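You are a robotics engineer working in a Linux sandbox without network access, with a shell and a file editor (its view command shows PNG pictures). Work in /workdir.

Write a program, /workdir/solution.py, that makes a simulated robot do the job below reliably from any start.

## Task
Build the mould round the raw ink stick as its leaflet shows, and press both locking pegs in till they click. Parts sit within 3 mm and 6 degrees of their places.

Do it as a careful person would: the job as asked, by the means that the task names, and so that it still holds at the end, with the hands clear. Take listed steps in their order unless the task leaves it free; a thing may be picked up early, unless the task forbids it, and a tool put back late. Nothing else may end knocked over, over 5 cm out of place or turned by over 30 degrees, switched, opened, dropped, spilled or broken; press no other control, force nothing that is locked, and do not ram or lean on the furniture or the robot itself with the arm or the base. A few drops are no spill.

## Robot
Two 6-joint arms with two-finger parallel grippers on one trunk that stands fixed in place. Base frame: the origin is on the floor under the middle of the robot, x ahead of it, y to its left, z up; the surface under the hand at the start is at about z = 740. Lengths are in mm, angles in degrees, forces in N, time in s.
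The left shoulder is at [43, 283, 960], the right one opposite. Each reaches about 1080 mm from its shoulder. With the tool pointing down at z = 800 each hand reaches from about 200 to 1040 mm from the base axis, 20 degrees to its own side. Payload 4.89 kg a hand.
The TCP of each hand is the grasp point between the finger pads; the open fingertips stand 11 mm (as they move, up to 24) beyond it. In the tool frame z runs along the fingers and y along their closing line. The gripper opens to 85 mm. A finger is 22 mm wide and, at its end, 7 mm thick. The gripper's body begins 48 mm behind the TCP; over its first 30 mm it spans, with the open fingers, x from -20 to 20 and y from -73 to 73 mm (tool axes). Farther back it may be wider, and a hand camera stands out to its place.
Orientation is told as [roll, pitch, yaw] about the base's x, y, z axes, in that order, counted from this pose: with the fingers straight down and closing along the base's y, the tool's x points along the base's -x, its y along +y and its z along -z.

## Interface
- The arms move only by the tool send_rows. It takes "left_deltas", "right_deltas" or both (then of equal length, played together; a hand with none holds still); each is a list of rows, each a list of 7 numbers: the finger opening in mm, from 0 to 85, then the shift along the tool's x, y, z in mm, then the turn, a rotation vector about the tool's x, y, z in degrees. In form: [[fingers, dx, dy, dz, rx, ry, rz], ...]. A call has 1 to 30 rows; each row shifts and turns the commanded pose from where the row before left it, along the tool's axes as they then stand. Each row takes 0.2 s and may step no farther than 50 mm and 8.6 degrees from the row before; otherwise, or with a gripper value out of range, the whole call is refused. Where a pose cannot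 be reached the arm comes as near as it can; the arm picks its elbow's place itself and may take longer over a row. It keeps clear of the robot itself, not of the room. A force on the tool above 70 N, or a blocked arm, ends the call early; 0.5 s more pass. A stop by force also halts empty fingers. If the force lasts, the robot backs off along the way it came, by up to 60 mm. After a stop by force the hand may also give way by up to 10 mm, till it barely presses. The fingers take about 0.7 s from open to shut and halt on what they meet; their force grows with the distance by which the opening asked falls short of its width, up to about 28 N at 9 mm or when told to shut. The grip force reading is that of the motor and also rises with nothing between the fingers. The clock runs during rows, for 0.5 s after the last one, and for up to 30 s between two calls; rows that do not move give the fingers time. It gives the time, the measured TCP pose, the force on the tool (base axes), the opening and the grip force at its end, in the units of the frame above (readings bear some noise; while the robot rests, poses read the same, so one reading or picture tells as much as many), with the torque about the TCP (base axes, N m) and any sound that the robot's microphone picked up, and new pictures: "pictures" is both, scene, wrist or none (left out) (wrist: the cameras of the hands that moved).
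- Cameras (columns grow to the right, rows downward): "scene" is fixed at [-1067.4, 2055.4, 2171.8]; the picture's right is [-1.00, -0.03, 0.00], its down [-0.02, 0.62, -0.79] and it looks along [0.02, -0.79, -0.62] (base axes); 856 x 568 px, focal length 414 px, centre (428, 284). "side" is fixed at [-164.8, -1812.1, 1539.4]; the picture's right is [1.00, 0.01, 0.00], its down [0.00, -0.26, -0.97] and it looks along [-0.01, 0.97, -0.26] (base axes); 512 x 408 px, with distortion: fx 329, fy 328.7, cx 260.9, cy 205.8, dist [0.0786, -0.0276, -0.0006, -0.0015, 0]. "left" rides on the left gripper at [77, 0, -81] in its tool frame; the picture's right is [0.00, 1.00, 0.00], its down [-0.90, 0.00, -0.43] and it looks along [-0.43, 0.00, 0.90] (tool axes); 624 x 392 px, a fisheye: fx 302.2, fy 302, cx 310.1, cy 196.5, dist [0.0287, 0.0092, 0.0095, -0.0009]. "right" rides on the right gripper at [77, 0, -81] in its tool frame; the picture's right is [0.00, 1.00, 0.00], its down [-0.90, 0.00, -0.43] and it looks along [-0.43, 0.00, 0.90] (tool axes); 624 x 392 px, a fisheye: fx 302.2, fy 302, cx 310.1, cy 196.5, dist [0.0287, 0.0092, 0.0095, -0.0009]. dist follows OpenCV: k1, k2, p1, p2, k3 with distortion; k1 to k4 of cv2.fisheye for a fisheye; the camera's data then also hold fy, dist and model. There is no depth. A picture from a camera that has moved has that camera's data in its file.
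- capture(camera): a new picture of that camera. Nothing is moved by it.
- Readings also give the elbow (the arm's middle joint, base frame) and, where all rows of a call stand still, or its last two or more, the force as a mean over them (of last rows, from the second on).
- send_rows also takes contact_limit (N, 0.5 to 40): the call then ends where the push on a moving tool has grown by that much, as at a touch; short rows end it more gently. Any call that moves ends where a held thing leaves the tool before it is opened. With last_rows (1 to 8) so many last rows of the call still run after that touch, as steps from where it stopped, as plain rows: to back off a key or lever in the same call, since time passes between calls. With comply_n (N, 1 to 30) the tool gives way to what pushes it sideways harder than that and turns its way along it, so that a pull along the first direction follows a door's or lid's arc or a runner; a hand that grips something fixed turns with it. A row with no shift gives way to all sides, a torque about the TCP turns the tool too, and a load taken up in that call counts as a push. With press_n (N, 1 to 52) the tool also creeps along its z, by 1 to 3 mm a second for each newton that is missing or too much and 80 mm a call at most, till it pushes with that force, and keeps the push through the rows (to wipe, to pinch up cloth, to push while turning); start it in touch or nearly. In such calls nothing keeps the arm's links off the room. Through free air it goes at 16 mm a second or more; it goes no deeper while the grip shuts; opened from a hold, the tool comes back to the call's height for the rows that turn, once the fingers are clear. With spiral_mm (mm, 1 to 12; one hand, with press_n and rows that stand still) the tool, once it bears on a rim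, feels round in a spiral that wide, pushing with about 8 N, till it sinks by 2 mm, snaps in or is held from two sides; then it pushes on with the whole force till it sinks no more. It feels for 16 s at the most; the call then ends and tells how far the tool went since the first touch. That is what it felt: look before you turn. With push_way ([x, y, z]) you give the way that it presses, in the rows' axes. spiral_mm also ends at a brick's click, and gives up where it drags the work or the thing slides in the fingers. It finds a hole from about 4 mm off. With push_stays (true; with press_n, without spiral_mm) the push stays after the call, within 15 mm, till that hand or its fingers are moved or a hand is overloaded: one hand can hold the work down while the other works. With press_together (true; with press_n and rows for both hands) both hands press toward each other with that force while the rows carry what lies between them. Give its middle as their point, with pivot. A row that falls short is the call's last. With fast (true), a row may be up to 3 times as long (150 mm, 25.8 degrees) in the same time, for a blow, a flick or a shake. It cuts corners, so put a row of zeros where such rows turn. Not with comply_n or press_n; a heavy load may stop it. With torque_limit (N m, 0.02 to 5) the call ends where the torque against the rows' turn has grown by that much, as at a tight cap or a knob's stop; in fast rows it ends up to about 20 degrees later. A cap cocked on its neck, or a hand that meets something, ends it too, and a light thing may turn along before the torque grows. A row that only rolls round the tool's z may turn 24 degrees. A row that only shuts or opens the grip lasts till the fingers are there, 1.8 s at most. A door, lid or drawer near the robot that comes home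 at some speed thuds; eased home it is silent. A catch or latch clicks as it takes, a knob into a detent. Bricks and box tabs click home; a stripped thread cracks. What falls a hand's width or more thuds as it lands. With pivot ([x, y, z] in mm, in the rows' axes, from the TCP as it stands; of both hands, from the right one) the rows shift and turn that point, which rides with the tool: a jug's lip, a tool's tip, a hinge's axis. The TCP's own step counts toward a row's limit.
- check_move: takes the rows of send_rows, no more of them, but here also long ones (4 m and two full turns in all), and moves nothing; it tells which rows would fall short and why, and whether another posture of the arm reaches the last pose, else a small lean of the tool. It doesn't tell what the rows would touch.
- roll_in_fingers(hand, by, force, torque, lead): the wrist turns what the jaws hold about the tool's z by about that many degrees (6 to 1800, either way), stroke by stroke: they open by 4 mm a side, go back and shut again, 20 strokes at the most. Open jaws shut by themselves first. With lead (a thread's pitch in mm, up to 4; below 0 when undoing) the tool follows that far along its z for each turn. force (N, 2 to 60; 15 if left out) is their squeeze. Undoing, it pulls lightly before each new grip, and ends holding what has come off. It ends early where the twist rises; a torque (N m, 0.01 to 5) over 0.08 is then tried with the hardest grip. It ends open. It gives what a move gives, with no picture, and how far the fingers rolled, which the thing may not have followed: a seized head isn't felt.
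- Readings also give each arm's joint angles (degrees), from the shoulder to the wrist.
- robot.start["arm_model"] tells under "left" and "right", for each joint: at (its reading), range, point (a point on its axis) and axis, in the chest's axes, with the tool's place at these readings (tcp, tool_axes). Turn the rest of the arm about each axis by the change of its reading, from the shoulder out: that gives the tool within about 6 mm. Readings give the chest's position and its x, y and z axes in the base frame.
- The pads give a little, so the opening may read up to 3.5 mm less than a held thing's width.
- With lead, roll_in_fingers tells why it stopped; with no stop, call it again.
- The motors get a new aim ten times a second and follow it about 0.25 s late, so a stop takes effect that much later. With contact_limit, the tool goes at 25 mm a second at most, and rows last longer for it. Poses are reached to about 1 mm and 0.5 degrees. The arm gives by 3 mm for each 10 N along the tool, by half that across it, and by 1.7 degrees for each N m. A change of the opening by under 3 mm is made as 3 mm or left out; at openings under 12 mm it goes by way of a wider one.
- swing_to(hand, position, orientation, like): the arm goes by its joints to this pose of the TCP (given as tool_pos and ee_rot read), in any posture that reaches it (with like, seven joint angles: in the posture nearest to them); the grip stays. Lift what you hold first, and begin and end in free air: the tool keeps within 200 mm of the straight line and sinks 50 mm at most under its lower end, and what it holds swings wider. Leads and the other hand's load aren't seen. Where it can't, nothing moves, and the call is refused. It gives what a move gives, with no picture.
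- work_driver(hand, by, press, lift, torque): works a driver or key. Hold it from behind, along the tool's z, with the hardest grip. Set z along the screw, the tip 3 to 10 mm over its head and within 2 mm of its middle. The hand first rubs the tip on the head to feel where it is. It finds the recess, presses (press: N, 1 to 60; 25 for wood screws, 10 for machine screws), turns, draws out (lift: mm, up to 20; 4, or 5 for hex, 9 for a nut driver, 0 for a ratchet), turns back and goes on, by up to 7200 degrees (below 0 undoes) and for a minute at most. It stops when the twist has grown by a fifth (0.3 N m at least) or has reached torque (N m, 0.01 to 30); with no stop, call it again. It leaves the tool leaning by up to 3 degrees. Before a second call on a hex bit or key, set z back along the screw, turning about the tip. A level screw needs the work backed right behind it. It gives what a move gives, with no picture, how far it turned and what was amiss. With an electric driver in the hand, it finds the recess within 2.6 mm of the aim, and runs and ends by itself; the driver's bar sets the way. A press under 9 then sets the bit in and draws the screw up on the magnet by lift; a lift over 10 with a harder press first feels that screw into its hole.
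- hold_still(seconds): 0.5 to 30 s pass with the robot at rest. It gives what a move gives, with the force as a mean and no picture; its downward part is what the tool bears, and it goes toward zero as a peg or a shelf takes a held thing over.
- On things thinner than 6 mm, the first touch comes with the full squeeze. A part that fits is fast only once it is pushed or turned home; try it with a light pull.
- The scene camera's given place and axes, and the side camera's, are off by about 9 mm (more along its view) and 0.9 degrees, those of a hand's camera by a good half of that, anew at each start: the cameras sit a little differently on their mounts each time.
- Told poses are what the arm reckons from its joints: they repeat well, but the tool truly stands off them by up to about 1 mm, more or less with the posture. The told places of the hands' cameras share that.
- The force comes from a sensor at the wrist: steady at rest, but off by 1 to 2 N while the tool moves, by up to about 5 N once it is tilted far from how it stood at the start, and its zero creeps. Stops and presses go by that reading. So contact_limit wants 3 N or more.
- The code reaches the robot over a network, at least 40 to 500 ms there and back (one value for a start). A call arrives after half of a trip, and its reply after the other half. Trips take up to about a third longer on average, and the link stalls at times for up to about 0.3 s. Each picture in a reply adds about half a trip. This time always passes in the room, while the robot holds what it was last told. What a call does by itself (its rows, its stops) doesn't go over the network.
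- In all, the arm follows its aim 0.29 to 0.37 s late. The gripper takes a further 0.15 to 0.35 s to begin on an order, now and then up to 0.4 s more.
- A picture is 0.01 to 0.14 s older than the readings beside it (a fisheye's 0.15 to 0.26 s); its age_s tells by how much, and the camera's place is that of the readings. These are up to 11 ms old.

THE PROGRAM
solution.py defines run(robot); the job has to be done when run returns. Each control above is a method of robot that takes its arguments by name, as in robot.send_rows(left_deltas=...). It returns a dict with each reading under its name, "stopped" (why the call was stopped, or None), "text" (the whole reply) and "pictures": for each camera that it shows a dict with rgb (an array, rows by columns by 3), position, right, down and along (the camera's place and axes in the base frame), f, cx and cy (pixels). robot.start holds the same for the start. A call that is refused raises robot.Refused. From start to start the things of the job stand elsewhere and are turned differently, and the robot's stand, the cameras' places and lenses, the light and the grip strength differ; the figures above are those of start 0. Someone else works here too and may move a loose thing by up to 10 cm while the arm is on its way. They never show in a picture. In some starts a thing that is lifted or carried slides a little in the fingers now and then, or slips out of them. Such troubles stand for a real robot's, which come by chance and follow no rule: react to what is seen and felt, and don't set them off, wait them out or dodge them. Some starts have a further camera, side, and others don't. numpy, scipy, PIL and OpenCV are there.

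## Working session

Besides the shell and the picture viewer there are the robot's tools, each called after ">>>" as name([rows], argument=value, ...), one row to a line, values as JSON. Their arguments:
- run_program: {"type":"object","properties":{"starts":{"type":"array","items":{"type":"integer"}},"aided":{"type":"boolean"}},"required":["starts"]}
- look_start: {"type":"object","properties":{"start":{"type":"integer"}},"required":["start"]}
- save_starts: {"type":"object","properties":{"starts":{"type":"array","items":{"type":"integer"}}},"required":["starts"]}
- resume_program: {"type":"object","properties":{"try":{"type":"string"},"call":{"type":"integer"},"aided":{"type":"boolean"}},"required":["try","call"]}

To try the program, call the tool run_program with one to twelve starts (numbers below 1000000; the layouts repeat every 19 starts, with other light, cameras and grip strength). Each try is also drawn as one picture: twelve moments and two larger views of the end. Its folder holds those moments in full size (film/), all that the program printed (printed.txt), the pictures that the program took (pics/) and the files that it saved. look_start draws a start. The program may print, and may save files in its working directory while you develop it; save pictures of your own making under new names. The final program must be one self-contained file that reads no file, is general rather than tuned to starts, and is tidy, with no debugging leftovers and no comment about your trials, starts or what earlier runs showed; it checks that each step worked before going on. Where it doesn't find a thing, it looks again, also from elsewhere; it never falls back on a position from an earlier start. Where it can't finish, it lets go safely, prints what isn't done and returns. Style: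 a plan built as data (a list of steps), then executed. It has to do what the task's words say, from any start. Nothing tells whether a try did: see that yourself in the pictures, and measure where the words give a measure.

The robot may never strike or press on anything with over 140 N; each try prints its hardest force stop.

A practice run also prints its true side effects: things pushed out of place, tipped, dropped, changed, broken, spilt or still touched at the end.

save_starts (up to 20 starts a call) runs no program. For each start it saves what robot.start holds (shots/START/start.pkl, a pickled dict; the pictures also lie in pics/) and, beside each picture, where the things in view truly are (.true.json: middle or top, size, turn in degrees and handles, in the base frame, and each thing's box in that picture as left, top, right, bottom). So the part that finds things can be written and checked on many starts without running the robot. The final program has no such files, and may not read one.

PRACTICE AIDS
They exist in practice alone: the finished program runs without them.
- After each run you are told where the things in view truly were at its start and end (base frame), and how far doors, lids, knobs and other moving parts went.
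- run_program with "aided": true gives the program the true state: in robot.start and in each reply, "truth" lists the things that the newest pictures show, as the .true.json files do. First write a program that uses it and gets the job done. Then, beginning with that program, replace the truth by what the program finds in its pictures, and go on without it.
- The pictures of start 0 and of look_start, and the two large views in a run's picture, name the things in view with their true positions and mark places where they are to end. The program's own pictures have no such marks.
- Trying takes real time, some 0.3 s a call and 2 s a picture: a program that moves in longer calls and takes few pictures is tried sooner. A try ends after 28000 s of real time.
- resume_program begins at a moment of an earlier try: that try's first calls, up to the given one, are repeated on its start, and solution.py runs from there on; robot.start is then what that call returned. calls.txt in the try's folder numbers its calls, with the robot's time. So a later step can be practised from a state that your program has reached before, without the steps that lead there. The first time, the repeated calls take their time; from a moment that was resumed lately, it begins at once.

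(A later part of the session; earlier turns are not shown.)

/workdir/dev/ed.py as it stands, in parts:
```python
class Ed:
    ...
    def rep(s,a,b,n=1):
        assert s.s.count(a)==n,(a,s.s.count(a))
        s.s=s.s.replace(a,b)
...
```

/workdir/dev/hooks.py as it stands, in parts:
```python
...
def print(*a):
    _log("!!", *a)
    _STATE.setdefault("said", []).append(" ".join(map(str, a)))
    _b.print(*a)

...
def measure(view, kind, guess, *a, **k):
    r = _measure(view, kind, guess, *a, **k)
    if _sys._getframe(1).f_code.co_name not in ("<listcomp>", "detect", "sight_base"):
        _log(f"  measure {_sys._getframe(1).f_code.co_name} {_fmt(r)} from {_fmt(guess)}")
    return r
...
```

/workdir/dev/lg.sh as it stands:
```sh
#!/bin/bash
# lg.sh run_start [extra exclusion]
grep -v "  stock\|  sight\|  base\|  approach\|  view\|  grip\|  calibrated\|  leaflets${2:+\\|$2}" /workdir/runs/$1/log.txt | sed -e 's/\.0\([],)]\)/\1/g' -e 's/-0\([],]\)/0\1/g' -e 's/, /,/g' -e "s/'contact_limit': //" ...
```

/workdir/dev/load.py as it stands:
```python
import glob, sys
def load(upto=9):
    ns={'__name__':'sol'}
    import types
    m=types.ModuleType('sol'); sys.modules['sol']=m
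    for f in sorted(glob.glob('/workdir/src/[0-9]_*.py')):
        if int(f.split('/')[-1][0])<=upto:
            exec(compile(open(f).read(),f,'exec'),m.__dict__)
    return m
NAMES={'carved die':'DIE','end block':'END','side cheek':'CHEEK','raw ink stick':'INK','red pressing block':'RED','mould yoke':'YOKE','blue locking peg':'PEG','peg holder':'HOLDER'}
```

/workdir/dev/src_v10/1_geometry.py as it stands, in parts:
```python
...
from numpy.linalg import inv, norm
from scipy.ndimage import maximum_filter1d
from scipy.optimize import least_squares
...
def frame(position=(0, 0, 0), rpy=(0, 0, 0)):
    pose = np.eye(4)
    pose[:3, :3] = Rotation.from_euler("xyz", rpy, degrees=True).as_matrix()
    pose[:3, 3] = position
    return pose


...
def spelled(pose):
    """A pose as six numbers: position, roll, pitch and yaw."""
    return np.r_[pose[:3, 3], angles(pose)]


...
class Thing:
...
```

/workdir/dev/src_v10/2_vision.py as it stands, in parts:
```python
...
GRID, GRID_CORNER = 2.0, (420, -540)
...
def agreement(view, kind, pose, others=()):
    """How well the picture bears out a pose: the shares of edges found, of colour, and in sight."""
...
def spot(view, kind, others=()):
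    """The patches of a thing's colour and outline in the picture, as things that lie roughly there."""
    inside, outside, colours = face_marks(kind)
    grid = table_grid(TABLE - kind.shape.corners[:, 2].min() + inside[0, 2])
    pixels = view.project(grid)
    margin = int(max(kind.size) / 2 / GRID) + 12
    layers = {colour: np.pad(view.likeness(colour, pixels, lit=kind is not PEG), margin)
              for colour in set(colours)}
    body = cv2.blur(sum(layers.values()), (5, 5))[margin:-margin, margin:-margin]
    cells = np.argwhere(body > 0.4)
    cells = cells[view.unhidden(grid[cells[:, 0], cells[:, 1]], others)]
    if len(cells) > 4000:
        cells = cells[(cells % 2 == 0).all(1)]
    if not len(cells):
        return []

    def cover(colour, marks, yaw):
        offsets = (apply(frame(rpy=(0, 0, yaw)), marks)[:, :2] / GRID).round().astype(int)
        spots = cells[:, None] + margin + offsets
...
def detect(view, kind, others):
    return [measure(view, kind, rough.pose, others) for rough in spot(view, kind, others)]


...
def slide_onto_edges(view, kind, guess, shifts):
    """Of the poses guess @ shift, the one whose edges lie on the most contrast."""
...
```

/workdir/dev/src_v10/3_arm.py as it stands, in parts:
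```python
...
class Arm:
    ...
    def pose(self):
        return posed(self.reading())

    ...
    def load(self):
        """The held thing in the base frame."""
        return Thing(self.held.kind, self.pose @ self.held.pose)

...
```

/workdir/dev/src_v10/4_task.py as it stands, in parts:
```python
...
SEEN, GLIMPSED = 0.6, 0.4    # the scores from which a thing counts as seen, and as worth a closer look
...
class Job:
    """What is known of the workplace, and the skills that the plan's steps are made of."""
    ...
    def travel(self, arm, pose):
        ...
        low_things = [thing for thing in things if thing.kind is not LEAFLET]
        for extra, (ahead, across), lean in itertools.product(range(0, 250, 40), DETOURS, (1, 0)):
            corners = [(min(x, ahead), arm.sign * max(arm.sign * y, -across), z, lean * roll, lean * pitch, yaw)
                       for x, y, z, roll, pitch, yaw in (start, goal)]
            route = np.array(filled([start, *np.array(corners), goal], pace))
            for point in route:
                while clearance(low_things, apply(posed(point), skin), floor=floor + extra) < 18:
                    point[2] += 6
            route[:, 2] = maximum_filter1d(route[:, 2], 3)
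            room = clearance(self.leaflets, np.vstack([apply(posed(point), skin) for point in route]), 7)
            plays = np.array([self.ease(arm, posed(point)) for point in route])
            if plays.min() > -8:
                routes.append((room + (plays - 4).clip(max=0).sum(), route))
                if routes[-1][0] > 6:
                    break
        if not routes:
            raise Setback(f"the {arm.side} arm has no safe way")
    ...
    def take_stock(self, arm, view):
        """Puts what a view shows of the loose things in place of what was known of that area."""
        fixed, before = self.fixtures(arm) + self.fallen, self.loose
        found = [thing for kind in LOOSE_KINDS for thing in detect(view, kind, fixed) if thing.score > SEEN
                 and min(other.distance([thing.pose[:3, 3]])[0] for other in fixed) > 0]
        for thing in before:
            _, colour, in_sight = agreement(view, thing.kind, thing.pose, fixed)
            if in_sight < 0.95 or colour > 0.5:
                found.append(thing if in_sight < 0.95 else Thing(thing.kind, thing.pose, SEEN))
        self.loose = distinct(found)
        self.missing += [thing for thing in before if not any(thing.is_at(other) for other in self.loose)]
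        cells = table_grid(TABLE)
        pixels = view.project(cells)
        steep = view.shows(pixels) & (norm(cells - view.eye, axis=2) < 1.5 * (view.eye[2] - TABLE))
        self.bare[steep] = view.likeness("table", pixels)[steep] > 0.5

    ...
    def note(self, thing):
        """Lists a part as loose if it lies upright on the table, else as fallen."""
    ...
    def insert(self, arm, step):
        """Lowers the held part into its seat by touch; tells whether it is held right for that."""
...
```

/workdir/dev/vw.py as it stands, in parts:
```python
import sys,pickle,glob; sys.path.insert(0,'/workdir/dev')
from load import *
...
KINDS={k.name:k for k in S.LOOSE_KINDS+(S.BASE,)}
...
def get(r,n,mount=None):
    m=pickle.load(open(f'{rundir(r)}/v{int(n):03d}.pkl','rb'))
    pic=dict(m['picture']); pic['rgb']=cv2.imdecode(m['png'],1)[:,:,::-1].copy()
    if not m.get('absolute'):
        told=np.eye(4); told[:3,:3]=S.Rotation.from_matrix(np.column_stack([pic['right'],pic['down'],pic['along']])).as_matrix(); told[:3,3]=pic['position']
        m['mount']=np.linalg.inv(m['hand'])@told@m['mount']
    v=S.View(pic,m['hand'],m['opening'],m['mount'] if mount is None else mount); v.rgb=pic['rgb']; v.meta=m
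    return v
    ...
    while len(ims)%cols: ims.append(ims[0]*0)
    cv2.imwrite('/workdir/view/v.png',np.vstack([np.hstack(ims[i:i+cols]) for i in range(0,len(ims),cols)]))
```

>>> run_program(starts=[605,606,607,608,609,610,611], aided=true)

```text
start 605: the program ran to its end; ended at 1104 s after 410 calls; force stops 0; side effects: none; picture: runs/054_start605/film.png
truly, at the start (base frame, mm): carved die middle [541.0, 204.0, 746.0], turned 120.0 degrees; end block middle [773.0, -150.0, 754.0], turned 24.0 degrees; side cheek middle [691.0, -267.0, 754.0], turned -174.0 degrees; end block middle [496.0, 112.0, 754.0], turned -171.0 degrees; side cheek middle [665.0, -386.0, 754.0], turned 31.0 degrees; raw ink stick middle [504.0, -180.0, 746.0], turned 111.0 degrees; red pressing block middle [729.0, 136.0, 749.0], turned -113.0 degrees; mould yoke middle [602.0, -86.0, 746.0], turned 70.0 degrees; blue locking peg middle [493.0, -31.0, 749.0], turned -169.0 degrees; blue locking peg middle [480.0, -321.0, 749.0], turned -123.0 degrees; peg holder middle [567.0, -298.0, 756.0], turned -90.0 degrees; brass brush cap middle [620.0, 385.0, 761.0], turned -90.0 degrees; cork stopper middle [697.0, 387.0, 751.0], turned -90.0 degrees; pocket brush middle [539.0, 435.0, 752.0], turned 0.0 degrees
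truly, at the end (base frame, mm): end block middle [697.0, -153.0, 774.0], turned -90.0 degrees; side cheek middle [718.0, -100.0, 774.0], turned -90.0 degrees; end block middle [697.0, -47.0, 774.0], turned -180.0 degrees; side cheek middle [676.0, -100.0, 774.0], turned 90.0 degrees; raw ink stick middle [698.0, -99.0, 778.0], turned -89.0 degrees; red pressing block middle [698.0, -100.0, 793.0], turned 90.0 degrees; mould yoke middle [697.0, -99.0, 809.0], turned 90.0 degrees; blue locking peg middle [697.0, -17.0, 811.0], turned -169.0 degrees; blue locking peg middle [697.0, -183.0, 811.0], turned 178.0 degrees; pocket brush middle [539.0, 435.0, 752.0], turned 0.0 degrees; brush rest middle [540.0, 450.0, 746.0], turned -90.0 degrees; white mixing dish middle [620.0, 462.0, 749.0], turned -90.0 degrees; brass brush cap middle [620.0, 385.0, 761.0], turned -90.0 degrees; peg holder middle [567.0, -298.0, 756.0], turned -90.0 degrees; paint block middle [662.0, 630.0, 753.0], turned -90.0 degrees; teal water pot middle [697.0, 465.0, 761.0], turned -90.0 degrees
lay the carved die on its pins: test drop of the carved die
put in the ink stick: test drop of the ink stick
put in the ink stick: the ink stick slipped from the fingers
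set the first side cheek: the fingers missed the side cheek
lay the yoke on the posts: test drop of the yoke

start 606: the program ran to its end; ended at 1210 s after 393 calls; force stops 0; side effects: none; picture: runs/054_start606/film.png
truly, at the start (base frame, mm): carved die middle [932.0, 219.0, 746.0], turned -167.0 degrees; end block middle [662.0, 83.0, 754.0], turned 43.0 degrees; side cheek middle [870.0, -121.0, 754.0], turned 94.0 degrees; end block middle [593.0, 102.0, 754.0], turned 146.0 degrees; side cheek middle [820.0, -343.0, 754.0], turned 176.0 degrees; raw ink stick middle [674.0, 167.0, 746.0], turned 92.0 degrees; red pressing block middle [799.0, 141.0, 749.0], turned -121.0 degrees; mould yoke middle [645.0, -32.0, 746.0], turned -134.0 degrees; blue locking peg middle [856.0, -27.0, 749.0], turned -11.0 degrees; blue locking peg middle [812.0, -203.0, 749.0], turned -152.0 degrees; peg holder middle [667.0, -248.0, 756.0], turned -90.0 degrees; brass brush cap middle [720.0, 435.0, 761.0], turned -90.0 degrees
truly, at the end (base frame, mm): carved die middle [797.0, -50.0, 766.0], turned -90.0 degrees; end block middle [797.0, -103.0, 774.0], turned 0.0 degrees; side cheek middle [776.0, -50.0, 774.0], turned 90.0 degrees; end block middle [797.0, 3.0, 774.0], turned -90.0 degrees; side cheek middle [818.0, -50.0, 774.0], turned 90.0 degrees; raw ink stick middle [797.0, -49.0, 778.0], turned 90.0 degrees; red pressing block middle [798.0, -50.0, 793.0], turned 90.0 degrees; mould yoke middle [797.0, -50.0, 809.0], turned 90.0 degrees; blue locking peg middle [797.0, -133.0, 811.0], turned -168.0 degrees; blue locking peg middle [797.0, 33.0, 811.0], turned -162.0 degrees; brush rest middle [640.0, 500.0, 746.0], turned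 -90.0 degrees; blue-bound cane middle [625.0, -755.0, 755.0], turned -179.0 degrees; brass brush cap middle [720.0, 435.0, 761.0], turned -90.0 degrees; white mixing dish middle [720.0, 512.0, 749.0], turned -90.0 degrees; white-bound cane middle [671.0, -755.0, 755.0], turned -179.0 degrees
lay the carved die on its pins: the carved die does not lie as it did
set the first end block: test drop of the end block
put in the ink stick: test drop of the ink stick
put in the pressing block: test drop of the pressing block

start 607: the program ran to its end; ended at 943 s after 336 calls; force stops 0; side effects: none; picture: runs/054_start607/film.png
truly, at the start (base frame, mm): carved die middle [622.0, 20.0, 746.0], turned 83.0 degrees; end block middle [780.0, 283.0, 754.0], turned 101.0 degrees; side cheek middle [798.0, -273.0, 754.0], turned -99.0 degrees; end block middle [771.0, 115.0, 754.0], turned 11.0 degrees; side cheek middle [651.0, -224.0, 754.0], turned 61.0 degrees; raw ink stick middle [603.0, 392.0, 746.0], turned 74.0 degrees; red pressing block middle [639.0, 293.0, 749.0], turned 18.0 degrees; mould yoke middle [554.0, 37.0, 746.0], turned 83.0 degrees; blue locking peg middle [485.0, -111.0, 750.0], turned -174.0 degrees; blue locking peg middle [715.0, -114.0, 749.0], turned 95.0 degrees; peg holder middle [567.0, -148.0, 756.0], turned -90.0 degrees; brass brush cap middle [620.0, 535.0, 761.0], turned -90.0 degrees; cork stopper middle [697.0, 537.0, 751.0], turned -90.0 degrees; pocket brush middle [539.0, 585.0, 752.0], turned 0.0 degrees; brush rest middle [540.0, 600.0, 746.0], turned -90.0 degrees; mould leaflet middle [903.0, 37.0, 873.0], turned -88.0 degrees
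truly, at the end (base frame, mm): carved die middle [697.0, 50.0, 766.0], turned -90.0 degrees; end block middle [697.0, 103.0, 774.0], turned -90.0 degrees; side cheek middle [718.0, 50.0, 774.0], turned -90.0 degrees; end block middle [697.0, -3.0, 774.0], turned -90.0 degrees; side cheek middle [676.0, 50.0, 774.0], turned 90.0 degrees; red pressing block middle [697.0, 50.0, 793.0], turned -90.0 degrees; mould yoke middle [697.0, 50.0, 809.0], turned 90.0 degrees; blue locking peg middle [697.0, -33.0, 811.0], turned 154.0 degrees; blue locking peg middle [697.0, 133.0, 811.0], turned -163.0 degrees; pocket brush middle [539.0, 585.0, 752.0], turned 0.0 degrees; brush rest middle [540.0, 600.0, 746.0], turned -90.0 degrees; blue-bound cane middle [525.0, -655.0, 755.0], turned -179.0 degrees; white-bound cane middle [571.0, -655.0, 755.0], turned -179.0 degrees; brass brush cap middle [620.0, 535.0, 761.0], turned -90.0 degrees; cane rest middle [592.0, -655.0, 746.0], turned -90.0 degrees; white mixing dish middle [620.0, 612.0, 749.0], turned -90.0 degrees
lay the carved die on its pins: test drop of the carved die
put in the ink stick: test drop of the ink stick

start 608: the program ran to its end; ended at 1186 s after 416 calls; force stops 0; side effects: none; picture: runs/054_start608/film.png
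truly, at the start (base frame, mm): carved die middle [740.0, 258.0, 746.0], turned -124.0 degrees; end block middle [722.0, 367.0, 754.0], turned -42.0 degrees; side cheek middle [720.0, -196.0, 754.0], turned -178.0 degrees; end block middle [825.0, -39.0, 754.0], turned -19.0 degrees; side cheek middle [762.0, -116.0, 754.0], turned 157.0 degrees; raw ink stick middle [569.0, 162.0, 746.0], turned 92.0 degrees; red pressing block middle [596.0, 257.0, 749.0], turned -31.0 degrees; mould yoke middle [663.0, 83.0, 746.0], turned 105.0 degrees; blue locking peg middle [593.0, -236.0, 749.0], turned -179.0 degrees; blue locking peg middle [554.0, -26.0, 749.0], turned 117.0 degrees; brass brush cap middle [670.0, 535.0, 761.0], turned -90.0 degrees; peg holder middle [617.0, -148.0, 756.0], turned -90.0 degrees; cork stopper middle [747.0, 537.0, 751.0], turned -90.0 degrees; pocket brush middle [589.0, 585.0, 752.0], turned 0.0 degrees; brush rest middle [590.0, 600.0, 746.0], turned -90.0 degrees; white mixing dish middle [670.0, 612.0, 749.0], turned -90.0 degrees
truly, at the end (base frame, mm): carved die middle [747.0, 50.0, 766.0], turned -90.0 degrees; end block middle [747.0, -2.0, 774.0], turned 0.0 degrees; side cheek middle [726.0, 50.0, 774.0], turned -90.0 degrees; end block middle [747.0, 103.0, 774.0], turned 90.0 degrees; side cheek middle [768.0, 51.0, 774.0], turned 90.0 degrees; red pressing block middle [747.0, 51.0, 793.0], turned -90.0 degrees; mould yoke middle [747.0, 51.0, 809.0], turned 90.0 degrees; blue locking peg middle [747.0, -33.0, 811.0], turned -169.0 degrees; blue locking peg middle [747.0, 133.0, 811.0], turned -164.0 degrees; pocket brush middle [589.0, 585.0, 752.0], turned 0.0 degrees; blue-bound cane middle [575.0, -655.0, 755.0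], turned -179.0 degrees; brush rest middle [590.0, 600.0, 746.0], turned -90.0 degrees; white-bound cane middle [621.0, -655.0, 755.0], turned -179.0 degrees; cane rest middle [642.0, -655.0, 746.0], turned -90.0 degrees; white mixing dish middle [670.0, 612.0, 749.0], turned -90.0 degrees; red-bound cane middle [667.0, -655.0, 755.0], turned -179.0 degrees
lay the carved die on its pins: test drop of the carved die
lay the carved die on its pins: the carved die does not lie as it did
set the first end block: test drop of the end block
put in the ink stick: test drop of the ink stick
put in the pressing block: test drop of the pressing block

start 609: the program ran to its end; ended at 1896 s after 627 calls; force stops 0; side effects: mould yoke on the floor; picture: runs/054_start609/film.png
truly, at the start (base frame, mm): carved die middle [616.0, 249.0, 746.0], turned -67.0 degrees; end block middle [601.0, 29.0, 754.0], turned -156.0 degrees; side cheek middle [550.0, -144.0, 754.0], turned 175.0 degrees; end block middle [506.0, 218.0, 754.0], turned -63.0 degrees; side cheek middle [717.0, -295.0, 754.0], turned 2.0 degrees; raw ink stick middle [764.0, -11.0, 746.0], turned 104.0 degrees; red pressing block middle [545.0, -33.0, 749.0], turned 15.0 degrees; mould yoke middle [492.0, -276.0, 746.0], turned 85.0 degrees; blue locking peg middle [519.0, 130.0, 749.0], turned 139.0 degrees; blue locking peg middle [615.0, -362.0, 749.0], turned 82.0 degrees; brass brush cap middle [620.0, 385.0, 761.0], turned -90.0 degrees; cork stopper middle [697.0, 387.0, 751.0], turned -90.0 degrees; peg holder middle [567.0, -298.0, 756.0], turned -90.0 degrees; teal water pot middle [697.0, 465.0, 761.0], turned -90.0 degrees; white mixing dish middle [620.0, 462.0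, 749.0], turned -90.0 degrees; pocket brush middle [539.0, 435.0, 752.0], turned 0.0 degrees
truly, at the end (base frame, mm): 
set the first end block: test drop of the end block
lay the yoke on the posts: test drop of the yoke
lay the yoke on the posts: no yoke was found
lay the yoke on the posts: no yoke was found
lay the yoke on the posts: no yoke was found
Not done: lay the yoke on the posts; stick the first peg in; press the first peg home; stick the second peg in; press the second peg home; check the finished mould

start 610: the program ran to its end; ended at 1527 s after 502 calls; force stops 0; side effects: none; picture: runs/054_start610/film.png
truly, at the start (base frame, mm): carved die middle [597.0, 198.0, 746.0], turned -158.0 degrees; end block middle [716.0, 195.0, 754.0], turned -169.0 degrees; side cheek middle [749.0, -159.0, 754.0], turned 93.0 degrees; end block middle [644.0, 349.0, 754.0], turned 43.0 degrees; side cheek middle [657.0, -256.0, 754.0], turned 49.0 degrees; raw ink stick middle [516.0, 287.0, 746.0], turned 48.0 degrees; red pressing block middle [784.0, 370.0, 749.0], turned 12.0 degrees; mould yoke middle [554.0, 70.0, 746.0], turned -157.0 degrees; blue locking peg middle [638.0, 290.0, 749.0], turned -173.0 degrees; blue locking peg middle [678.0, -117.0, 749.0], turned -63.0 degrees; peg holder middle [567.0, -148.0, 756.0], turned -90.0 degrees; brass brush cap middle [620.0, 535.0, 761.0], turned -90.0 degrees; cork stopper middle [697.0, 537.0, 751.0], turned -90.0 degrees; pocket brush middle [539.0, 585.0, 752.0], turned 0.0 degrees; brush rest middle [540.0, 600.0, 746.0], turned -90.0 degrees; white mixing dish middle [620.0, 612.0, 749.0], turned -90.0 degrees
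truly, at the end (base frame, mm): carved die middle [697.0, 50.0, 766.0], turned 90.0 degrees; side cheek middle [676.0, 50.0, 774.0], turned 90.0 degrees; end block middle [697.0, 103.0, 774.0], turned -180.0 degrees; side cheek middle [718.0, 50.0, 774.0], turned 90.0 degrees; red pressing block middle [697.0, 51.0, 793.0], turned -90.0 degrees; mould yoke middle [697.0, 50.0, 809.0], turned -90.0 degrees; blue locking peg middle [697.0, -33.0, 811.0], turned -180.0 degrees; blue locking peg middle [697.0, 133.0, 811.0], turned -60.0 degrees; pocket brush middle [539.0, 585.0, 752.0], turned 0.0 degrees; brush rest middle [540.0, 600.0, 746.0], turned -90.0 degrees; blue-bound cane middle [525.0, -655.0, 755.0], turned -179.0 degrees; white-bound cane middle [571.0, -655.0, 755.0], turned -179.0 degrees; cane rest middle [592.0, -655.0, 746.0], turned -90.0 degrees; red-bound cane middle [617.0, -655.0, 755.0], turned -179.0 degrees; black-bound cane middle [663.0, -655.0, 755.0], turned -179.0 degrees
lay the carved die on its pins: test drop of the carved die
set the first end block: test drop of the end block
set the first end block: the end block slipped from the fingers
set the second side cheek: the side cheek slipped from the fingers
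lay the yoke on the posts: the yoke was not found where it had been seen
lay the yoke on the posts: the yoke was not found where it had been seen
lay the yoke on the posts: the yoke was not found where it had been seen
stick the first peg in: the locking peg slipped from the fingers
stick the first peg in: the locking peg does not lie as it did

start 611: the program ran to its end; ended at 1098 s after 392 calls; force stops 0; side effects: none; picture: runs/054_start611/film.png
truly, at the start (base frame, mm): carved die middle [679.0, 339.0, 746.0], turned 40.0 degrees; end block middle [530.0, 227.0, 754.0], turned 111.0 degrees; side cheek middle [740.0, -293.0, 754.0], turned -49.0 degrees; end block middle [476.0, 5.0, 754.0], turned -178.0 degrees; side cheek middle [725.0, -179.0, 754.0], turned -29.0 degrees; raw ink stick middle [529.0, 165.0, 746.0], turned 13.0 degrees; red pressing block middle [734.0, 187.0, 749.0], turned -89.0 degrees; mould yoke middle [600.0, 121.0, 746.0], turned 89.0 degrees; blue locking peg middle [542.0, -57.0, 749.0], turned 179.0 degrees; blue locking peg middle [510.0, -298.0, 749.0], turned -163.0 degrees; peg holder middle [567.0, -198.0, 756.0], turned -90.0 degrees; brass brush cap middle [620.0, 485.0, 761.0], turned -90.0 degrees
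truly, at the end (base frame, mm): carved die middle [697.0, 1.0, 766.0], turned 90.0 degrees; end block middle [697.0, 53.0, 774.0], turned -90.0 degrees; side cheek middle [676.0, 1.0, 774.0], turned -90.0 degrees; end block middle [697.0, -53.0, 774.0], turned 0.0 degrees; side cheek middle [718.0, 0.0, 774.0], turned 90.0 degrees; raw ink stick middle [697.0, 1.0, 778.0], turned -90.0 degrees; red pressing block middle [697.0, 0.0, 793.0], turned -90.0 degrees; mould yoke middle [697.0, 1.0, 809.0], turned 90.0 degrees; blue locking peg middle [697.0, 83.0, 811.0], turned -169.0 degrees; blue locking peg middle [697.0, -83.0, 811.0], turned -146.0 degrees; pocket brush middle [539.0, 535.0, 752.0], turned 0.0 degrees; brush rest middle [540.0, 550.0, 746.0], turned -90.0 degrees; blue-bound cane middle [525.0, -705.0, 755.0], turned -179.0 degrees; white mixing dish middle [620.0, 562.0, 749.0], turned -90.0 degrees; white-bound cane middle [571.0, -705.0, 755.0], turned -179.0 degrees; cane rest middle [592.0, -705.0, 746.0], turned -90.0 degrees
set the first end block: test drop of the end block
put in the pressing block: test drop of the pressing block
lay the yoke on the posts: the yoke does not lie as it did
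lay the yoke on the posts: test drop of the yoke
```

```bash
cd /workdir; awk '/fit \[lay the yoke/{f=1} f' runs/054_start610/log.txt | grep -v "  hyp\|  reviewed\|  base\|approach" | head -70 | sed -e 's/\.0\([],)]\)/\1/g' -e 's/, /,/g' | cut -c1-260
```

```text
> fit [lay the yoke on the posts]
  view101 t=877.9 left [554.7,69.5,884,-0.1,0.1,-157.3] open 84.8
  stock ['peg holder:0.99@[568,-149,90]','locking peg:0.98@[679,-118,-62]','locking peg:0.77@[639,289,-149]','yoke:0.76@[571,76,23]']
  view102 t=888.8 left [570.4,76,884.7,0,-0.1,23] open 84.8
  stock ['yoke:1.00@[555,70,23]','peg holder:0.99@[568,-148,90]','locking peg:0.78@[680,-117,-62]','locking peg:0.77@[639,289,-149]']
  view103 t=899.6 left [555,70.3,884.6,-0.1,0,-157.2] open 84.8
  stock ['locking peg:1.00@[679,-119,-62]','peg holder:0.97@[568,-150,90]','locking peg:0.77@[639,289,-149]','yoke:0.76@[570,76,23]']
  view104 t=910.4 left [570,75.8,884.6,-0.1,-0.1,22.7] open 84.8
  stock ['yoke:1.00@[555,70,23]','peg holder:0.97@[568,-148,90]','locking peg:0.84@[679,-117,-62]','locking peg:0.77@[639,289,-149]']
  view105 t=921.2 left [554.6,70.1,884.3,-0.2,0,-156.8] open 84.8
  stock ['peg holder:0.99@[568,-149,90]','locking peg:0.98@[679,-119,-62]','locking peg:0.77@[639,289,-149]','yoke:0.77@[570,76,23]']
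  view106 t=932.0 left [569.8,76.5,884.7,-0.1,0.1,23.1] open 84.8
  stock ['yoke:1.00@[555,70,23]','peg holder:0.98@[568,-148,90]','locking peg:0.79@[680,-118,-62]','locking peg:0.77@[639,289,-149]']
!! lay the yoke on the posts: the yoke was not found where it had been seen
> recover [lay the yoke on the posts]
> hunt [yoke:1.00@[569.8,76.5,884.7,-0.1,0.1,23.1]]
  view107 t=937.6 left [589.4,76.2,915.3,0.1,19.8,0.3] open 84.8
  view108 t=944.2 left [590.9,19.7,883.3,-0.1,-15,110.5] open 84.8
  view109 t=950.0 left [508.3,41.3,877.6,0,-19.9,30] open 84.8
  view110 t=955.1 left [508.2,111.6,878,0.1,-20.2,-29.8] open 84.8
  view111 t=960.9 left [589.8,133.6,884,0,-15,-109.7] open 84.8
  stock ['peg holder:1.00@[568,-148,90]','yoke:1.00@[555,70,23]','locking peg:0.79@[680,-118,-62]','locking peg:0.71@[640,291,-148]']
  located yoke:0.03@[697.1,49.9,809.2,-0.1,0.4,90.4] in [view107,view108,view109,view110,view111] (2s) TRUE [((554,70,746),-157,0)]
> review [[view107,view108,view109,view110,view111]]
> fit [lay the yoke on the posts]
  view112 t=969.3 left [555.9,70.1,884.6,0,0.1,-157.1] open 84.8
  stock ['peg holder:0.99@[568,-149,90]','locking peg:0.99@[679,-118,-62]','yoke:0.77@[570,76,23]','locking peg:0.71@[640,291,-148]']
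  view113 t=980.1 left [570.6,76.7,885.4,-0,-0.1,22.9] open 84.8
  stock ['yoke:1.00@[555,70,23]','peg holder:0.98@[568,-148,90]','locking peg:0.88@[680,-118,-62]','locking peg:0.71@[640,291,-148]']
  view114 t=991.0 left [555.2,70.1,884.8,0,0.1,-157] open 84.8
  stock ['peg holder:0.99@[568,-149,90]','locking peg:0.97@[679,-119,-62]','yoke:0.78@[571,76,23]','locking peg:0.71@[640,291,-148]']
  view115 t=1002.0 left [570.5,76.4,885,0,-0.1,23.1] open 84.8
  stock ['yoke:1.00@[555,70,23]','peg holder:0.97@[568,-148,90]','locking peg:0.84@[679,-117,-62]','locking peg:0.71@[640,291,-148]']
  view116 t=1012.9 left [554.8,69.9,884.9,-0.1,-0,-156.9] open 84.8
  stock ['peg holder:0.99@[568,-150,90]','locking peg:0.97@[679,-119,-63]','yoke:0.78@[570,76,23]','locking peg:0.71@[640,291,-148]']
  view117 t=1023.7 left [570.4,76.2,885.1,-0.1,-0.1,23.2] open 84.8
  stock ['yoke:1.00@[555,70,23]','peg holder:0.96@[568,-148,90]','locking peg:0.80@[679,-117,-62]','locking peg:0.71@[640,291,-148]']
!! lay the yoke on the posts: the yoke was not found where it had been seen
> recover [lay the yoke on the posts]
> hunt [yoke:1.00@[570.4,76.2,885.1,-0.1,-0.1,23.2]]
  view118 t=1029.3 left [590.4,75.7,915.9,0,20.2,0.4] open 84.8
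  view119 t=1035.9 left [591,19.7,883.5,0.1,-15,110.2] open 84.8
  view120 t=1041.8 left [509.4,40.4,877.7,-0,-20,30.2] open 84.8
  view121 t=1047.0 left [508.9,112,877.8,0,-19.9,-29.7] open 84.8
  view122 t=1052.9 left [590.8,133.2,883.9,-0.1,-15,-109.7] open 84.8
  stock ['peg holder:1.00@[568,-148,90]','yoke:1.00@[555,70,23]','locking peg:0.80@[679,-117,-62]','locking peg:0.72@[639,291,-148]']
  located yoke:0.03@[697.4,49.9,809.2,-0.2,0.3,90.4] in [view118,view119,view120,view121,view122] (3s) TRUE [((554,70,746),-157,0)]
> review [[view118,view119,view120,view121,view122]]
> fit [lay the yoke on the posts]
  view123 t=1061.4 left [555.3,69.6,884.8,0,0.1,-157.1] open 84.8
  stock ['peg holder:0.99@[568,-150,90]','locking peg:0.98@[679,-119,-62]','yoke:0.78@[571,76,23]','locking peg:0.72@[639,291,-148]']
  view124 t=1071.9 left [570.6,76.1,885.3,0,-0,23] open 84.8
  stock ['yoke:1.00@[555,70,23]','peg holder:0.98@[568,-148,90]','locking peg:0.86@[679,-117,-62]','locking peg:0.72@[639,291,-148]']
  view125 t=1082.9 left [554.9,69.3,884.8,-0.1,0.1,-156.9] open 84.8
  stock ['peg holder:0.99@[568,-149,90]','locking peg:0.98@[679,-119,-62]','yoke:0.78@[570,76,23]','locking peg:0.72@[639,291,-148]']
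  view126 t=1093.3 left [570,76.7,884.9,-0.1,-0,22.7] open 84.8
  stock ['yoke:1.00@[555,70,23]','peg holder:0.97@[568,-149,90]','locking peg:0.80@[680,-118,-62]','locking peg:0.72@[639,291,-148]']
  view127 t=1104.2 left [555.2,70.1,884.9,-0.2,0.1,-157.3] open 84.8
  stock ['locking peg:0.98@[679,-118,-63]','peg holder:0.97@[568,-149,90]','yoke:0.76@[570,76,23]','locking peg:0.72@[639,291,-148]']
  view128 t=1115.0 left [570.3,76.3,885.1,-0.1,0,22.9] open 84.8
  stock ['yoke:1.00@[555,70,23]','peg holder:0.98@[568,-148,90]','locking peg:0.85@[679,-117,-62]','locking peg:0.72@[639,291,-148]']
!! lay the yoke on the posts: the yoke was not found where it had been seen
> recover [lay the yoke on the posts]
> hunt [yoke:1.00@[570.3,76.3,885.1,-0.1,0,22.9]]
  view129 t=1120.6 left [590,76.4,916.2,-0.3,20.1,-0.3] open 84.8
  view130 t=1127.2 left [590.5,19.4,883.5,-0.1,-15.1,109.8] open 84.8
  view131 t=1133.0 left [509.1,41,878.1,0.2,-20,30] open 84.8
  view132 t=1138.2 left [509,111.4,877.8,0,-20,-30] open 84.8
  view133 t=1144.0 left [591.5,133,883.9,-0.1,-15.2,-109.9] open 84.8
  stock ['peg holder:1.00@[568,-148,90]','yoke:1.00@[555,70,23]','locking peg:0.85@[679,-117,-62]','locking peg:0.76@[640,292,-148]']
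```

```bash
cd /workdir; dev/lg.sh 054_start605 "  hyp" | awk '/ink stick slipped/{f=1} f' | head -42 | cut -c1-220
```

```text
  FOLLOW the ink stick slipped from the fingers from [484.6,-187.4,789,0,0,111.1] to [697.2,-100.1,837.1,0,0,-89.9] at [632.3,-126.8,860.8,-0.1,-0.1,-28.5] doubt [0.24,0.24,0.24,0.04,0.04,0.04] joints [15.1,29.5,0,95.8,1
!! put in the ink stick: the ink stick slipped from the fingers
> recover [put in the ink stick]
> hunt [ink stick:1.00@[632.1,-126.9,837.9,-0.1,-0.1,-28.6]]
  located ink stick:0.86@[615,-131.5,761.7,179.9,-6.1,-15.9] in [73,74,75,76,77] (7s) TRUE [((615,-131,762),-16,6)]
> note [ink stick:0.86@[615,-131.5,761.7,179.9,-6.1,-15.9]]
> re [[73,74,75,76,77]]
  reed carved die:0.60@[696.3,-100.1,765.5,1.6,0.5,89.7] from [697,-99.9,765.2,0,0,90]
  reed end block:0.72@[698,-152.9,773.5,-2.9,-0.3,92.2] from [697,-152.9,773.2,0,0,90]
  reed end block:0.71@[697.7,-46.9,773.7,-2.6,-0.7,90.3] from [697,-46.9,773.2,0,0,90]
  reed side cheek:0.56@[718.2,-100,773.6,-0.4,-0.1,90] from [717.9,-99.9,773.2,0,0,90]
  located side cheek:0.65@[722.9,-99.3,777.7,23.4,0.3,-89.9] in [73,74,75,76,77] (7s) TRUE [((677,-100,774),90,0),((718,-100,774),-90,0)]
  reed side cheek:0.90@[676.7,-100.2,773.6,-0.6,0,89.9] from [676.1,-99.9,773.2,0,0,90]
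> fit [set the first side cheek]
> take [right,side cheek:0.65@[722.9,-99.3,777.7,23.4,0.3,-89.9],grasp(w16.0 m1 c1 [10.2,0,29.3,0,-25,180])]
  measure take side cheek:0.72@[722.9,-102,777.4,23.4,0.3,-90.2] from [722.9,-99.3,777.7,23.4,0.3,-89.9]
  send t=640.6 {7} -> None [] at [710.9,-111.8,803.9,-25.8,-23.1,100.5] aimz 804.4 F [-0.8,-0.3,2.7] open 25.4
!! set the first side cheek: the fingers missed the side cheek
> recover [set the first side cheek]
> hunt [side cheek:0.65@[722.9,-99.3,777.7,23.4,0.3,-89.9]]
  located side cheek:0.93@[718,-100,773.8,0.2,0,90] in [79,80,81,82,83] (5s) TRUE [((676,-100,774),90,0),((718,-100,774),-90,0)]
> note [side cheek:0.93@[718,-100,773.8,0.2,0,90]]
> re [[79,80,81,82,83]]
  reed carved die:0.61@[696.8,-100.5,765.8,-1,-0.1,89.8] from [697,-99.9,765.2,0,0,90]
  reed end block:0.63@[697.1,-152.9,774,-2.4,-0.3,90.2] from [697,-152.9,773.2,0,0,90]
  reed end block:0.67@[696.9,-47.3,773.8,-1.4,0.3,90.1] from [697,-46.9,773.2,0,0,90]
  reed side cheek:0.88@[676.2,-100.2,773.9,0,0.1,90] from [676.1,-99.9,773.2,0,0,90]
> fit [set the first side cheek]
  measure fit side cheek:0.91@[717.7,-99.7,773.9,0.1,0,90] from [717.6,-99.9,773.3,0,0,90]
> fit [put in the ink stick]
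> take [right,ink stick:0.86@[615,-131.5,761.7,-0.1,-6.1,-15.9],grasp(w22.0 m0 c0 [0,0,23.4,0,0,0])]
  measure take ink stick:0.77@[615.1,-131.2,761.7,-0.1,-6.1,-15.7] from [615,-131.5,761.7,-0.1,-6.1,-15.9]
  send t=694.2 {7} -> None [] at [612.9,-130.2,784.9,-0.2,-6.4,-15.9] aimz 785.0 F [0.3,0.7,0.6] open 30.8
  TRUE in hand raw ink stick [ -0.1   0.4 -23.2] -16.0 6
  held ink stick:1.00@[-0.1,0,-23.3,0,0,0]
  taken ink stick:1.00@[-0.1,0,-23.3,0,0,0]
> line_up [right,put in the ink stick,[0,0]]
  TRUE in hand raw ink stick [ -0.2   0.1 -22.8] -90.0 1
  held ink stick:1.00@[-0.1,-0.2,-23.3,0,0,-0.2]
  TRUE in hand raw ink stick [ -1.2   0.  -22.9] -90.0 1
  held ink stick:1.00@[-0.1,0.2,-23.3,0,-0.1,0]
  send t=710.5 {10} -> None [] at [697.2,-100.1,811.3,-0.1,-0.1,-90] aimz 811.3 F [0.3,1.3,0.7] open 21.4
```

```bash
cd /workdir; cat > dev/t_610.py <<'EOF'
import sys,types; sys.path.insert(0,'/workdir/dev')
import vw; from vw import *
def mod(d):
    m=types.ModuleType(d.replace('/','_')); sys.modules[m.__name__]=m
    for f in sorted(glob.glob(f'/workdir/{d}/[0-9]_*.py')): exec(compile(open(f).read(),f,'exec'),m.__dict__)
    return m
for d in ('dev/src_v9','src'):
    S=vw.S=mod(d); v=get('054_start610',101)
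    print(d,[(round(t.score,2),S.spelled(t.pose)[[0,1,5]].round().tolist()) for t in S.spot(v,S.YOKE)],[(round(t.score,2),S.spelled(t.pose)[[0,1,5]].round().tolist()) for t in S.detect(v,S.YOKE,[])])
    t=S.measure(v,S.YOKE,S.frame((555,70,746),(0,0,23))); print(' from old pose',round(t.score,2),S.spelled(t.pose).round(1))
cv2.imwrite('view/v.png',np.hstack([v.rgb[:,:,::-1],np.dstack([(v.lit['white'].astype(np.float32)*255).astype(np.uint8)]*2+[v.clear*100])]))
EOF
python3 dev/t_610.py
```

```text
dev/src_v9 [(np.float32(0.77), [568.0, 76.0, 24.0]), (np.float32(0.4), [466.0, 32.0, 24.0])] [(np.float64(0.73), [570.0, 76.0, 23.0]), (np.float64(0.33), [472.0, 35.0, 23.0])]
 from old pose 1.0 [554.8  69.7 746.1  -0.    0.   22.9]
src [(np.float32(0.77), [568.0, 76.0, 24.0]), (np.float32(0.4), [466.0, 32.0, 24.0])] [(np.float64(0.73), [570.0, 76.0, 23.0]), (np.float64(0.33), [472.0, 35.0, 23.0])]
 from old pose 1.0 [554.8  69.7 746.1  -0.    0.   22.9]
```

View /workdir/view/v.png

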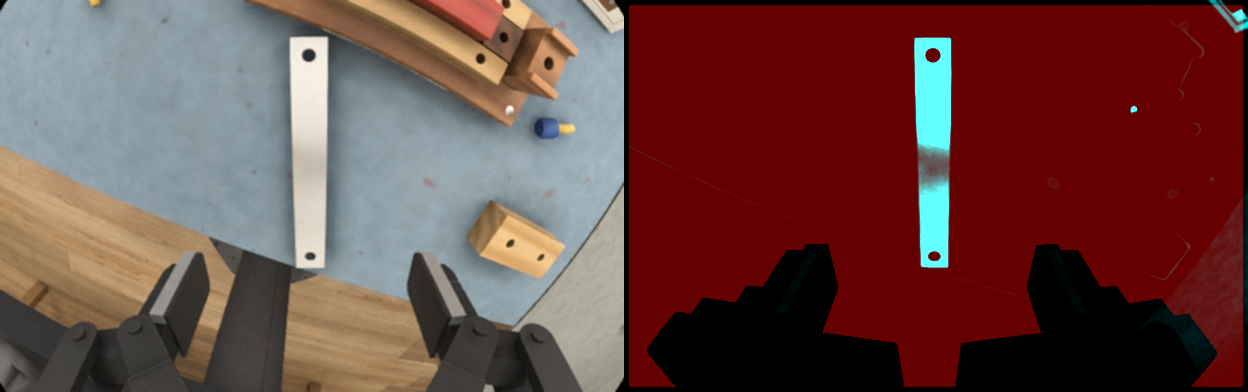

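```bash
cd /workdir; python3 - <<'EOF'
import sys; sys.path.insert(0,'/workdir/dev')
from ed import Ed
with Ed('src/2_vision.py') as rep:
    rep("    cells = np.argwhere(body > 0.4)\n","    cells = np.argwhere(maximum_filter(body, int(kind.size[0] / 6 / GRID)) > 0.4)    # its middle may lie in shade\n")
with Ed('src/1_geometry.py') as rep:
    rep("import maximum_filter1d","import maximum_filter")
with Ed('src/4_task.py') as rep:
    rep("maximum_filter1d(route[:, 2], 3)","maximum_filter(route[:, 2], 3)")
    rep('''            _, colour, in_sight = agreement(view, thing.kind, thing.pose, fixed)
            if in_sight < 0.95 or colour > 0.5:
                found.append(thing if in_sight < 0.95 else Thing(thing.kind, thing.pose, SEEN))
''','''            _, colour, in_sight = agreement(view, thing.kind, thing.pose, fixed)
            if in_sight < 0.95:
                found.append(thing)
            elif colour > 0.5:
                again = measure(view, thing.kind, thing.pose, fixed)
                found.append(again if again.score > SEEN else Thing(thing.kind, thing.pose, SEEN))
''')
EOF
cat > dev/t_stock.py <<'EOF'
"""t_stock.py SRC OUT: take_stock on logged views that have the truth"""
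import sys,time,types,glob,pickle,os; sys.path.insert(0,'/workdir/dev')
import vw, numpy as np
m=types.ModuleType('sol2'); sys.modules['sol2']=m
for f in sorted(glob.glob(f'/workdir/{sys.argv[1]}/[0-9]_*.py')): exec(compile(open(f).read(),f,'exec'),m.__dict__)
S=vw.S=m; KINDS={k.name:k for k in S.LOOSE_KINDS+(S.BASE,S.PINS,S.LEAFLET)}
class R: Refused=RuntimeError
r=R(); r.start=pickle.load(open('/workdir/shots/0/start.pkl','rb')); out={}; T0=time.time()
cases=[]
for d in sorted(glob.glob('/workdir/runs/05[34]_*')+glob.glob('/workdir/runs/046_*')):
    lines=open(d+'/log.txt').read().split('\n'); run=os.path.basename(d)
    cases+=[(run,int(a.split()[0][4:])) for a,b in zip(lines,lines[1:]) if a.startswith('  view') and b.startswith('  stock')]
for run,n in cases:
    if time.time()-T0>530: break
    v=vw.get(run,n); mm=v.meta
    if mm['base'] is None or not mm['truth']: continue
    for fresh in (0,1):
        job=S.Job(r); arm=job.arm; arm.base=mm['base']; job.leaflets=[S.Thing(S.LEAFLET,p) for p in mm['leaflets']]
        job.seated={i:S.Thing(KINDS[k],p) for i,(k,p) in enumerate(mm['seated'])}
        for k,p in mm['loose']: job.note(S.Thing(KINDS[k],p,0.9))
        if fresh: job.loose=[]
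        old=list(job.loose); t=time.time(); job.take_stock(arm,v); t=time.time()-t
        res=[]
        for th in job.loose:
            if th in old: continue
            w=th.kind.name.split(); tr=[x for x in mm['truth'] if w[0] in x['name'] and w[-1] in x['name']]
            e=min((np.linalg.norm(th.pose[:2,3]-x['centre'][:2]) for x in tr),default=999)
            res.append((th.kind.name,round(th.score,2),th.pose[:2,3].round().tolist(),round(e,1)))
        out[run,n,fresh]=(res,t)
pickle.dump(out,open(sys.argv[2],'wb')); print(len(cases),len(out))
EOF
export OMP_NUM_THREADS=1 OPENBLAS_NUM_THREADS=1; python3 dev/t_610.py
python3 dev/t_stock.py dev/src_v10 /tmp/s_old.pkl & python3 dev/t_stock.py src /tmp/s_new.pkl; wait
cat > dev/t_stock2.py <<'EOF'
import pickle,numpy as np
A,B=(pickle.load(open(f'/tmp/s_{x}.pkl','rb')) for x in('old','new')); keys=[k for k in A if k in B]
for fresh in (0,1):
  for name,D in(('old',A),('new',B)):
    e=np.array([r[3] for k in keys if k[2]==fresh for r in D[k][0]])
    print('fresh' if fresh else 'known',name,'good',(e<4).sum(),'off',((e>=4)&(e<40)).sum(),'far',((e>=40)&(e<999)).sum(),'unlisted',(e==999).sum(),'time',np.mean([D[k][1] for k in keys]).round(2))
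for k in keys:
    new=[r for r in B[k][0] if r[3]>=4 and not any(o[0]==r[0] and np.hypot(*np.subtract(o[2],r[2]))<5 for o in A[k][0])]
    gone=[o for o in A[k][0] if o[3]<4 and not any(o[0]==r[0] and np.hypot(*np.subtract(o[2],r[2]))<5 for r in B[k][0])]
    if new or gone: print(k,'NEW BAD',new,'GONE',gone)
EOF
python3 dev/t_stock2.py | sed 's/np.float64//g' | cut -c1-200 | head -50
```

```text
dev/src_v9 [(np.float32(0.77), [568.0, 76.0, 24.0]), (np.float32(0.4), [466.0, 32.0, 24.0])] [(np.float64(0.73), [570.0, 76.0, 23.0]), (np.float64(0.33), [472.0, 35.0, 23.0])]
 from old pose 1.0 [554.8  69.7 746.1  -0.    0.   22.9]
src [(np.float32(0.8), [552.0, 68.0, 24.0]), (np.float32(0.42), [644.0, 108.0, 24.0]), (np.float32(0.41), [460.0, 28.0, 24.0])] [(np.float64(1.0), [555.0, 70.0, 23.0]), (np.float64(0.63), [644.0, 107.0, 23.0]), (np.float64(0.29), [465.0, 32.0, 23.0])]
 from old pose 1.0 [554.8  69.7 746.1  -0.    0.   22.9]
669 422
669 354
known old good 439 off 0 far 0 unlisted 4 time 0.94
known new good 438 off 1 far 1 unlisted 4 time 1.16
fresh old good 476 off 18 far 0 unlisted 5 time 0.94
fresh new good 482 off 20 far 2 unlisted 5 time 1.16
('046_start108', 32, 0) NEW BAD [('side cheek', (0.61), [443.0, 339.0], (301.4))] GONE []
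('046_start108', 32, 1) NEW BAD [('side cheek', (0.61), [443.0, 339.0], (301.4))] GONE []
('046_start108', 44, 0) NEW BAD [] GONE [('peg holder', (0.9), [566.0, -148.0], (1.3))]
('046_start108', 44, 1) NEW BAD [] GONE [('peg holder', (0.9), [566.0, -148.0], (1.3))]
('046_start108', 71, 1) NEW BAD [] GONE [('locking peg', (0.61), [587.0, 187.0], (1.6))]
('046_start108', 96, 0) NEW BAD [] GONE [('yoke', (1.0), [621.0, 242.0], (1.2))]
('046_start108', 96, 1) NEW BAD [('yoke', (0.69), [649.0, 241.0], (27.6))] GONE [('yoke', (1.0), [621.0, 242.0], (1.2))]
('046_start401', 18, 1) NEW BAD [('yoke', (0.67), [600.0, 88.0], (49.4))] GONE []
('046_start410', 24, 1) NEW BAD [('locking peg', (0.63), [839.0, -325.0], (4.2))] GONE []
('046_start416', 28, 0) NEW BAD [] GONE [('ink stick', (1.0), [675.0, 166.0], (0.5))]
('046_start416', 54, 0) NEW BAD [] GONE [('side cheek', (0.97), [820.0, -345.0], (0.6))]
('046_start416', 54, 1) NEW BAD [] GONE [('side cheek', (0.97), [820.0, -345.0], (0.6))]
('046_start416', 58, 0) NEW BAD [] GONE [('side cheek', (0.96), [819.0, -345.0], (1.3))]
('046_start416', 58, 1) NEW BAD [] GONE [('side cheek', (0.96), [819.0, -345.0], (1.3))]
('046_start416', 62, 1) NEW BAD [('side cheek', (0.67), [803.0, -344.0], (17.1))] GONE []
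('046_start416', 66, 0) NEW BAD [] GONE [('side cheek', (0.97), [820.0, -345.0], (0.6))]
('046_start416', 66, 1) NEW BAD [] GONE [('side cheek', (0.97), [820.0, -345.0], (0.6))]
```

```bash
cd /workdir; python3 - <<'EOF'
import pickle
A=pickle.load(open('/tmp/s_old.pkl','rb'))
for k,(res,t) in A.items():
    for r in res:
        if r[3]>=4 and k[2]: print(k,r[0],float(r[1]),r[2],float(r[3]))
EOF
```

```text
('046_start108', 18, 1) peg holder 0.98 [564.0, -151.0] 999.0
('046_start108', 24, 1) side cheek 0.65 [596.0, 99.0] 23.8
('046_start108', 96, 1) peg holder 0.88 [565.0, -147.0] 999.0
('046_start36', 42, 1) yoke 0.73 [633.0, -44.0] 16.9
('046_start36', 42, 1) peg holder 0.62 [668.0, -239.0] 9.3
('046_start36', 54, 1) yoke 0.7 [656.0, -19.0] 16.9
('046_start36', 61, 1) peg holder 0.96 [666.0, -249.0] 999.0
('046_start401', 18, 1) yoke 0.66 [563.0, 73.0] 10.0
('046_start401', 62, 1) side cheek 0.7 [661.0, -250.0] 7.2
('046_start401', 100, 1) peg holder 0.9 [569.0, -145.0] 999.0
('046_start410', 18, 1) peg holder 1.0 [568.0, -246.0] 999.0
('046_start410', 38, 1) side cheek 0.7 [792.0, -214.0] 16.2
('046_start410', 58, 1) yoke 0.64 [572.0, -33.0] 17.3
('046_start410', 88, 1) yoke 0.67 [573.0, -66.0] 15.9
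('046_start410', 101, 1) yoke 0.8 [573.0, -67.0] 17.1
('046_start410', 102, 1) yoke 0.6 [573.0, -68.0] 17.8
('046_start416', 25, 1) yoke 0.62 [671.0, -5.0] 36.8
('046_start416', 38, 1) carved die 0.77 [887.0, -38.0] 9.0
('046_start416', 38, 1) side cheek 0.73 [813.0, -344.0] 7.5
('046_start416', 75, 1) side cheek 0.61 [701.0, -69.0] 22.7
('046_start416', 81, 1) yoke 0.72 [623.0, -55.0] 32.2
('046_start416', 82, 1) side cheek 0.62 [701.0, -69.0] 22.4
('046_start416', 112, 1) yoke 0.67 [656.0, -20.0] 16.7
('046_start70032', 61, 1) pressing block 0.73 [795.0, 142.0] 4.2
('046_start70032', 66, 1) side cheek 0.79 [872.0, -124.0] 4.0
('046_start70032', 78, 1) yoke 0.73 [640.0, -38.0] 7.5
('053_start600', 18, 1) peg holder 0.99 [568.0, -245.0] 999.0
('053_start600', 24, 1) side cheek 0.69 [792.0, -213.0] 16.9
('053_start600', 38, 1) locking peg 0.7 [650.0, -93.0] 24.1
('053_start600', 67, 1) yoke 0.64 [572.0, -66.0] 16.1
('053_start600', 74, 1) yoke 0.78 [572.0, -67.0] 16.5
('053_start600', 78, 1) yoke 0.74 [572.0, -45.0] 5.4
```

```bash
cd /workdir; python3 - <<'EOF'
import sys; sys.path.insert(0,'/workdir/dev')
from ed import Ed
with Ed('src/2_vision.py') as rep:
    rep("    cells = np.argwhere(maximum_filter(body, int(kind.size[0] / 6 / GRID)) > 0.4)    # its middle may lie in shade\n","    cells = np.argwhere(body > 0.4)\n")
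    rep('''    return [measure(view, kind, rough.pose, others) for rough in spot(view, kind, others)]
''','''    """Candidates for things that lie upright on the table; a doubtful one is also tried along its length."""
    found = [measure(view, kind, rough.pose, others) for rough in spot(view, kind, others)]
    shifts = [frame((share * kind.size[0], 0, 0)) for share in np.linspace(-0.2, 0.2, 61)]
    return found + [measure(view, kind, slide_onto_edges(view, kind, thing.pose, shifts), others)
                    for thing in found if 0.5 < thing.score < 0.9]
''')
with Ed('src/1_geometry.py') as rep:
    rep("import maximum_filter","import maximum_filter1d")
with Ed('src/4_task.py') as rep:
    rep("maximum_filter(route[:, 2], 3)","maximum_filter1d(route[:, 2], 3)")
EOF
export OMP_NUM_THREADS=1 OPENBLAS_NUM_THREADS=1; python3 dev/t_610.py | sed 's/np.float[0-9]*//g'
sed -i 's/T0>530/T0>2500/' dev/t_stock.py
python3 dev/t_stock.py dev/src_v10 /tmp/s_old.pkl & python3 dev/t_stock.py src /tmp/s_new.pkl; wait; python3 dev/t_stock2.py | sed 's/np.float64//g' | cut -c1-200 | head -50
```

```text
dev/src_v9 [((0.77), [568.0, 76.0, 24.0]), ((0.4), [466.0, 32.0, 24.0])] [((0.73), [570.0, 76.0, 23.0]), ((0.33), [472.0, 35.0, 23.0])]
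 from old pose 1.0 [554.8  69.7 746.1  -0.    0.   22.9]
src [((0.77), [568.0, 76.0, 24.0]), ((0.4), [466.0, 32.0, 24.0])] [((0.73), [570.0, 76.0, 23.0]), ((0.33), [472.0, 35.0, 23.0]), ((1.0), [555.0, 70.0, 23.0])]
 from old pose 1.0 [554.8  69.7 746.1  -0.    0.   22.9]
Still running in the background as job /tmp/bash_jobs.1000/f7adb40b096d (pid 14942).
```

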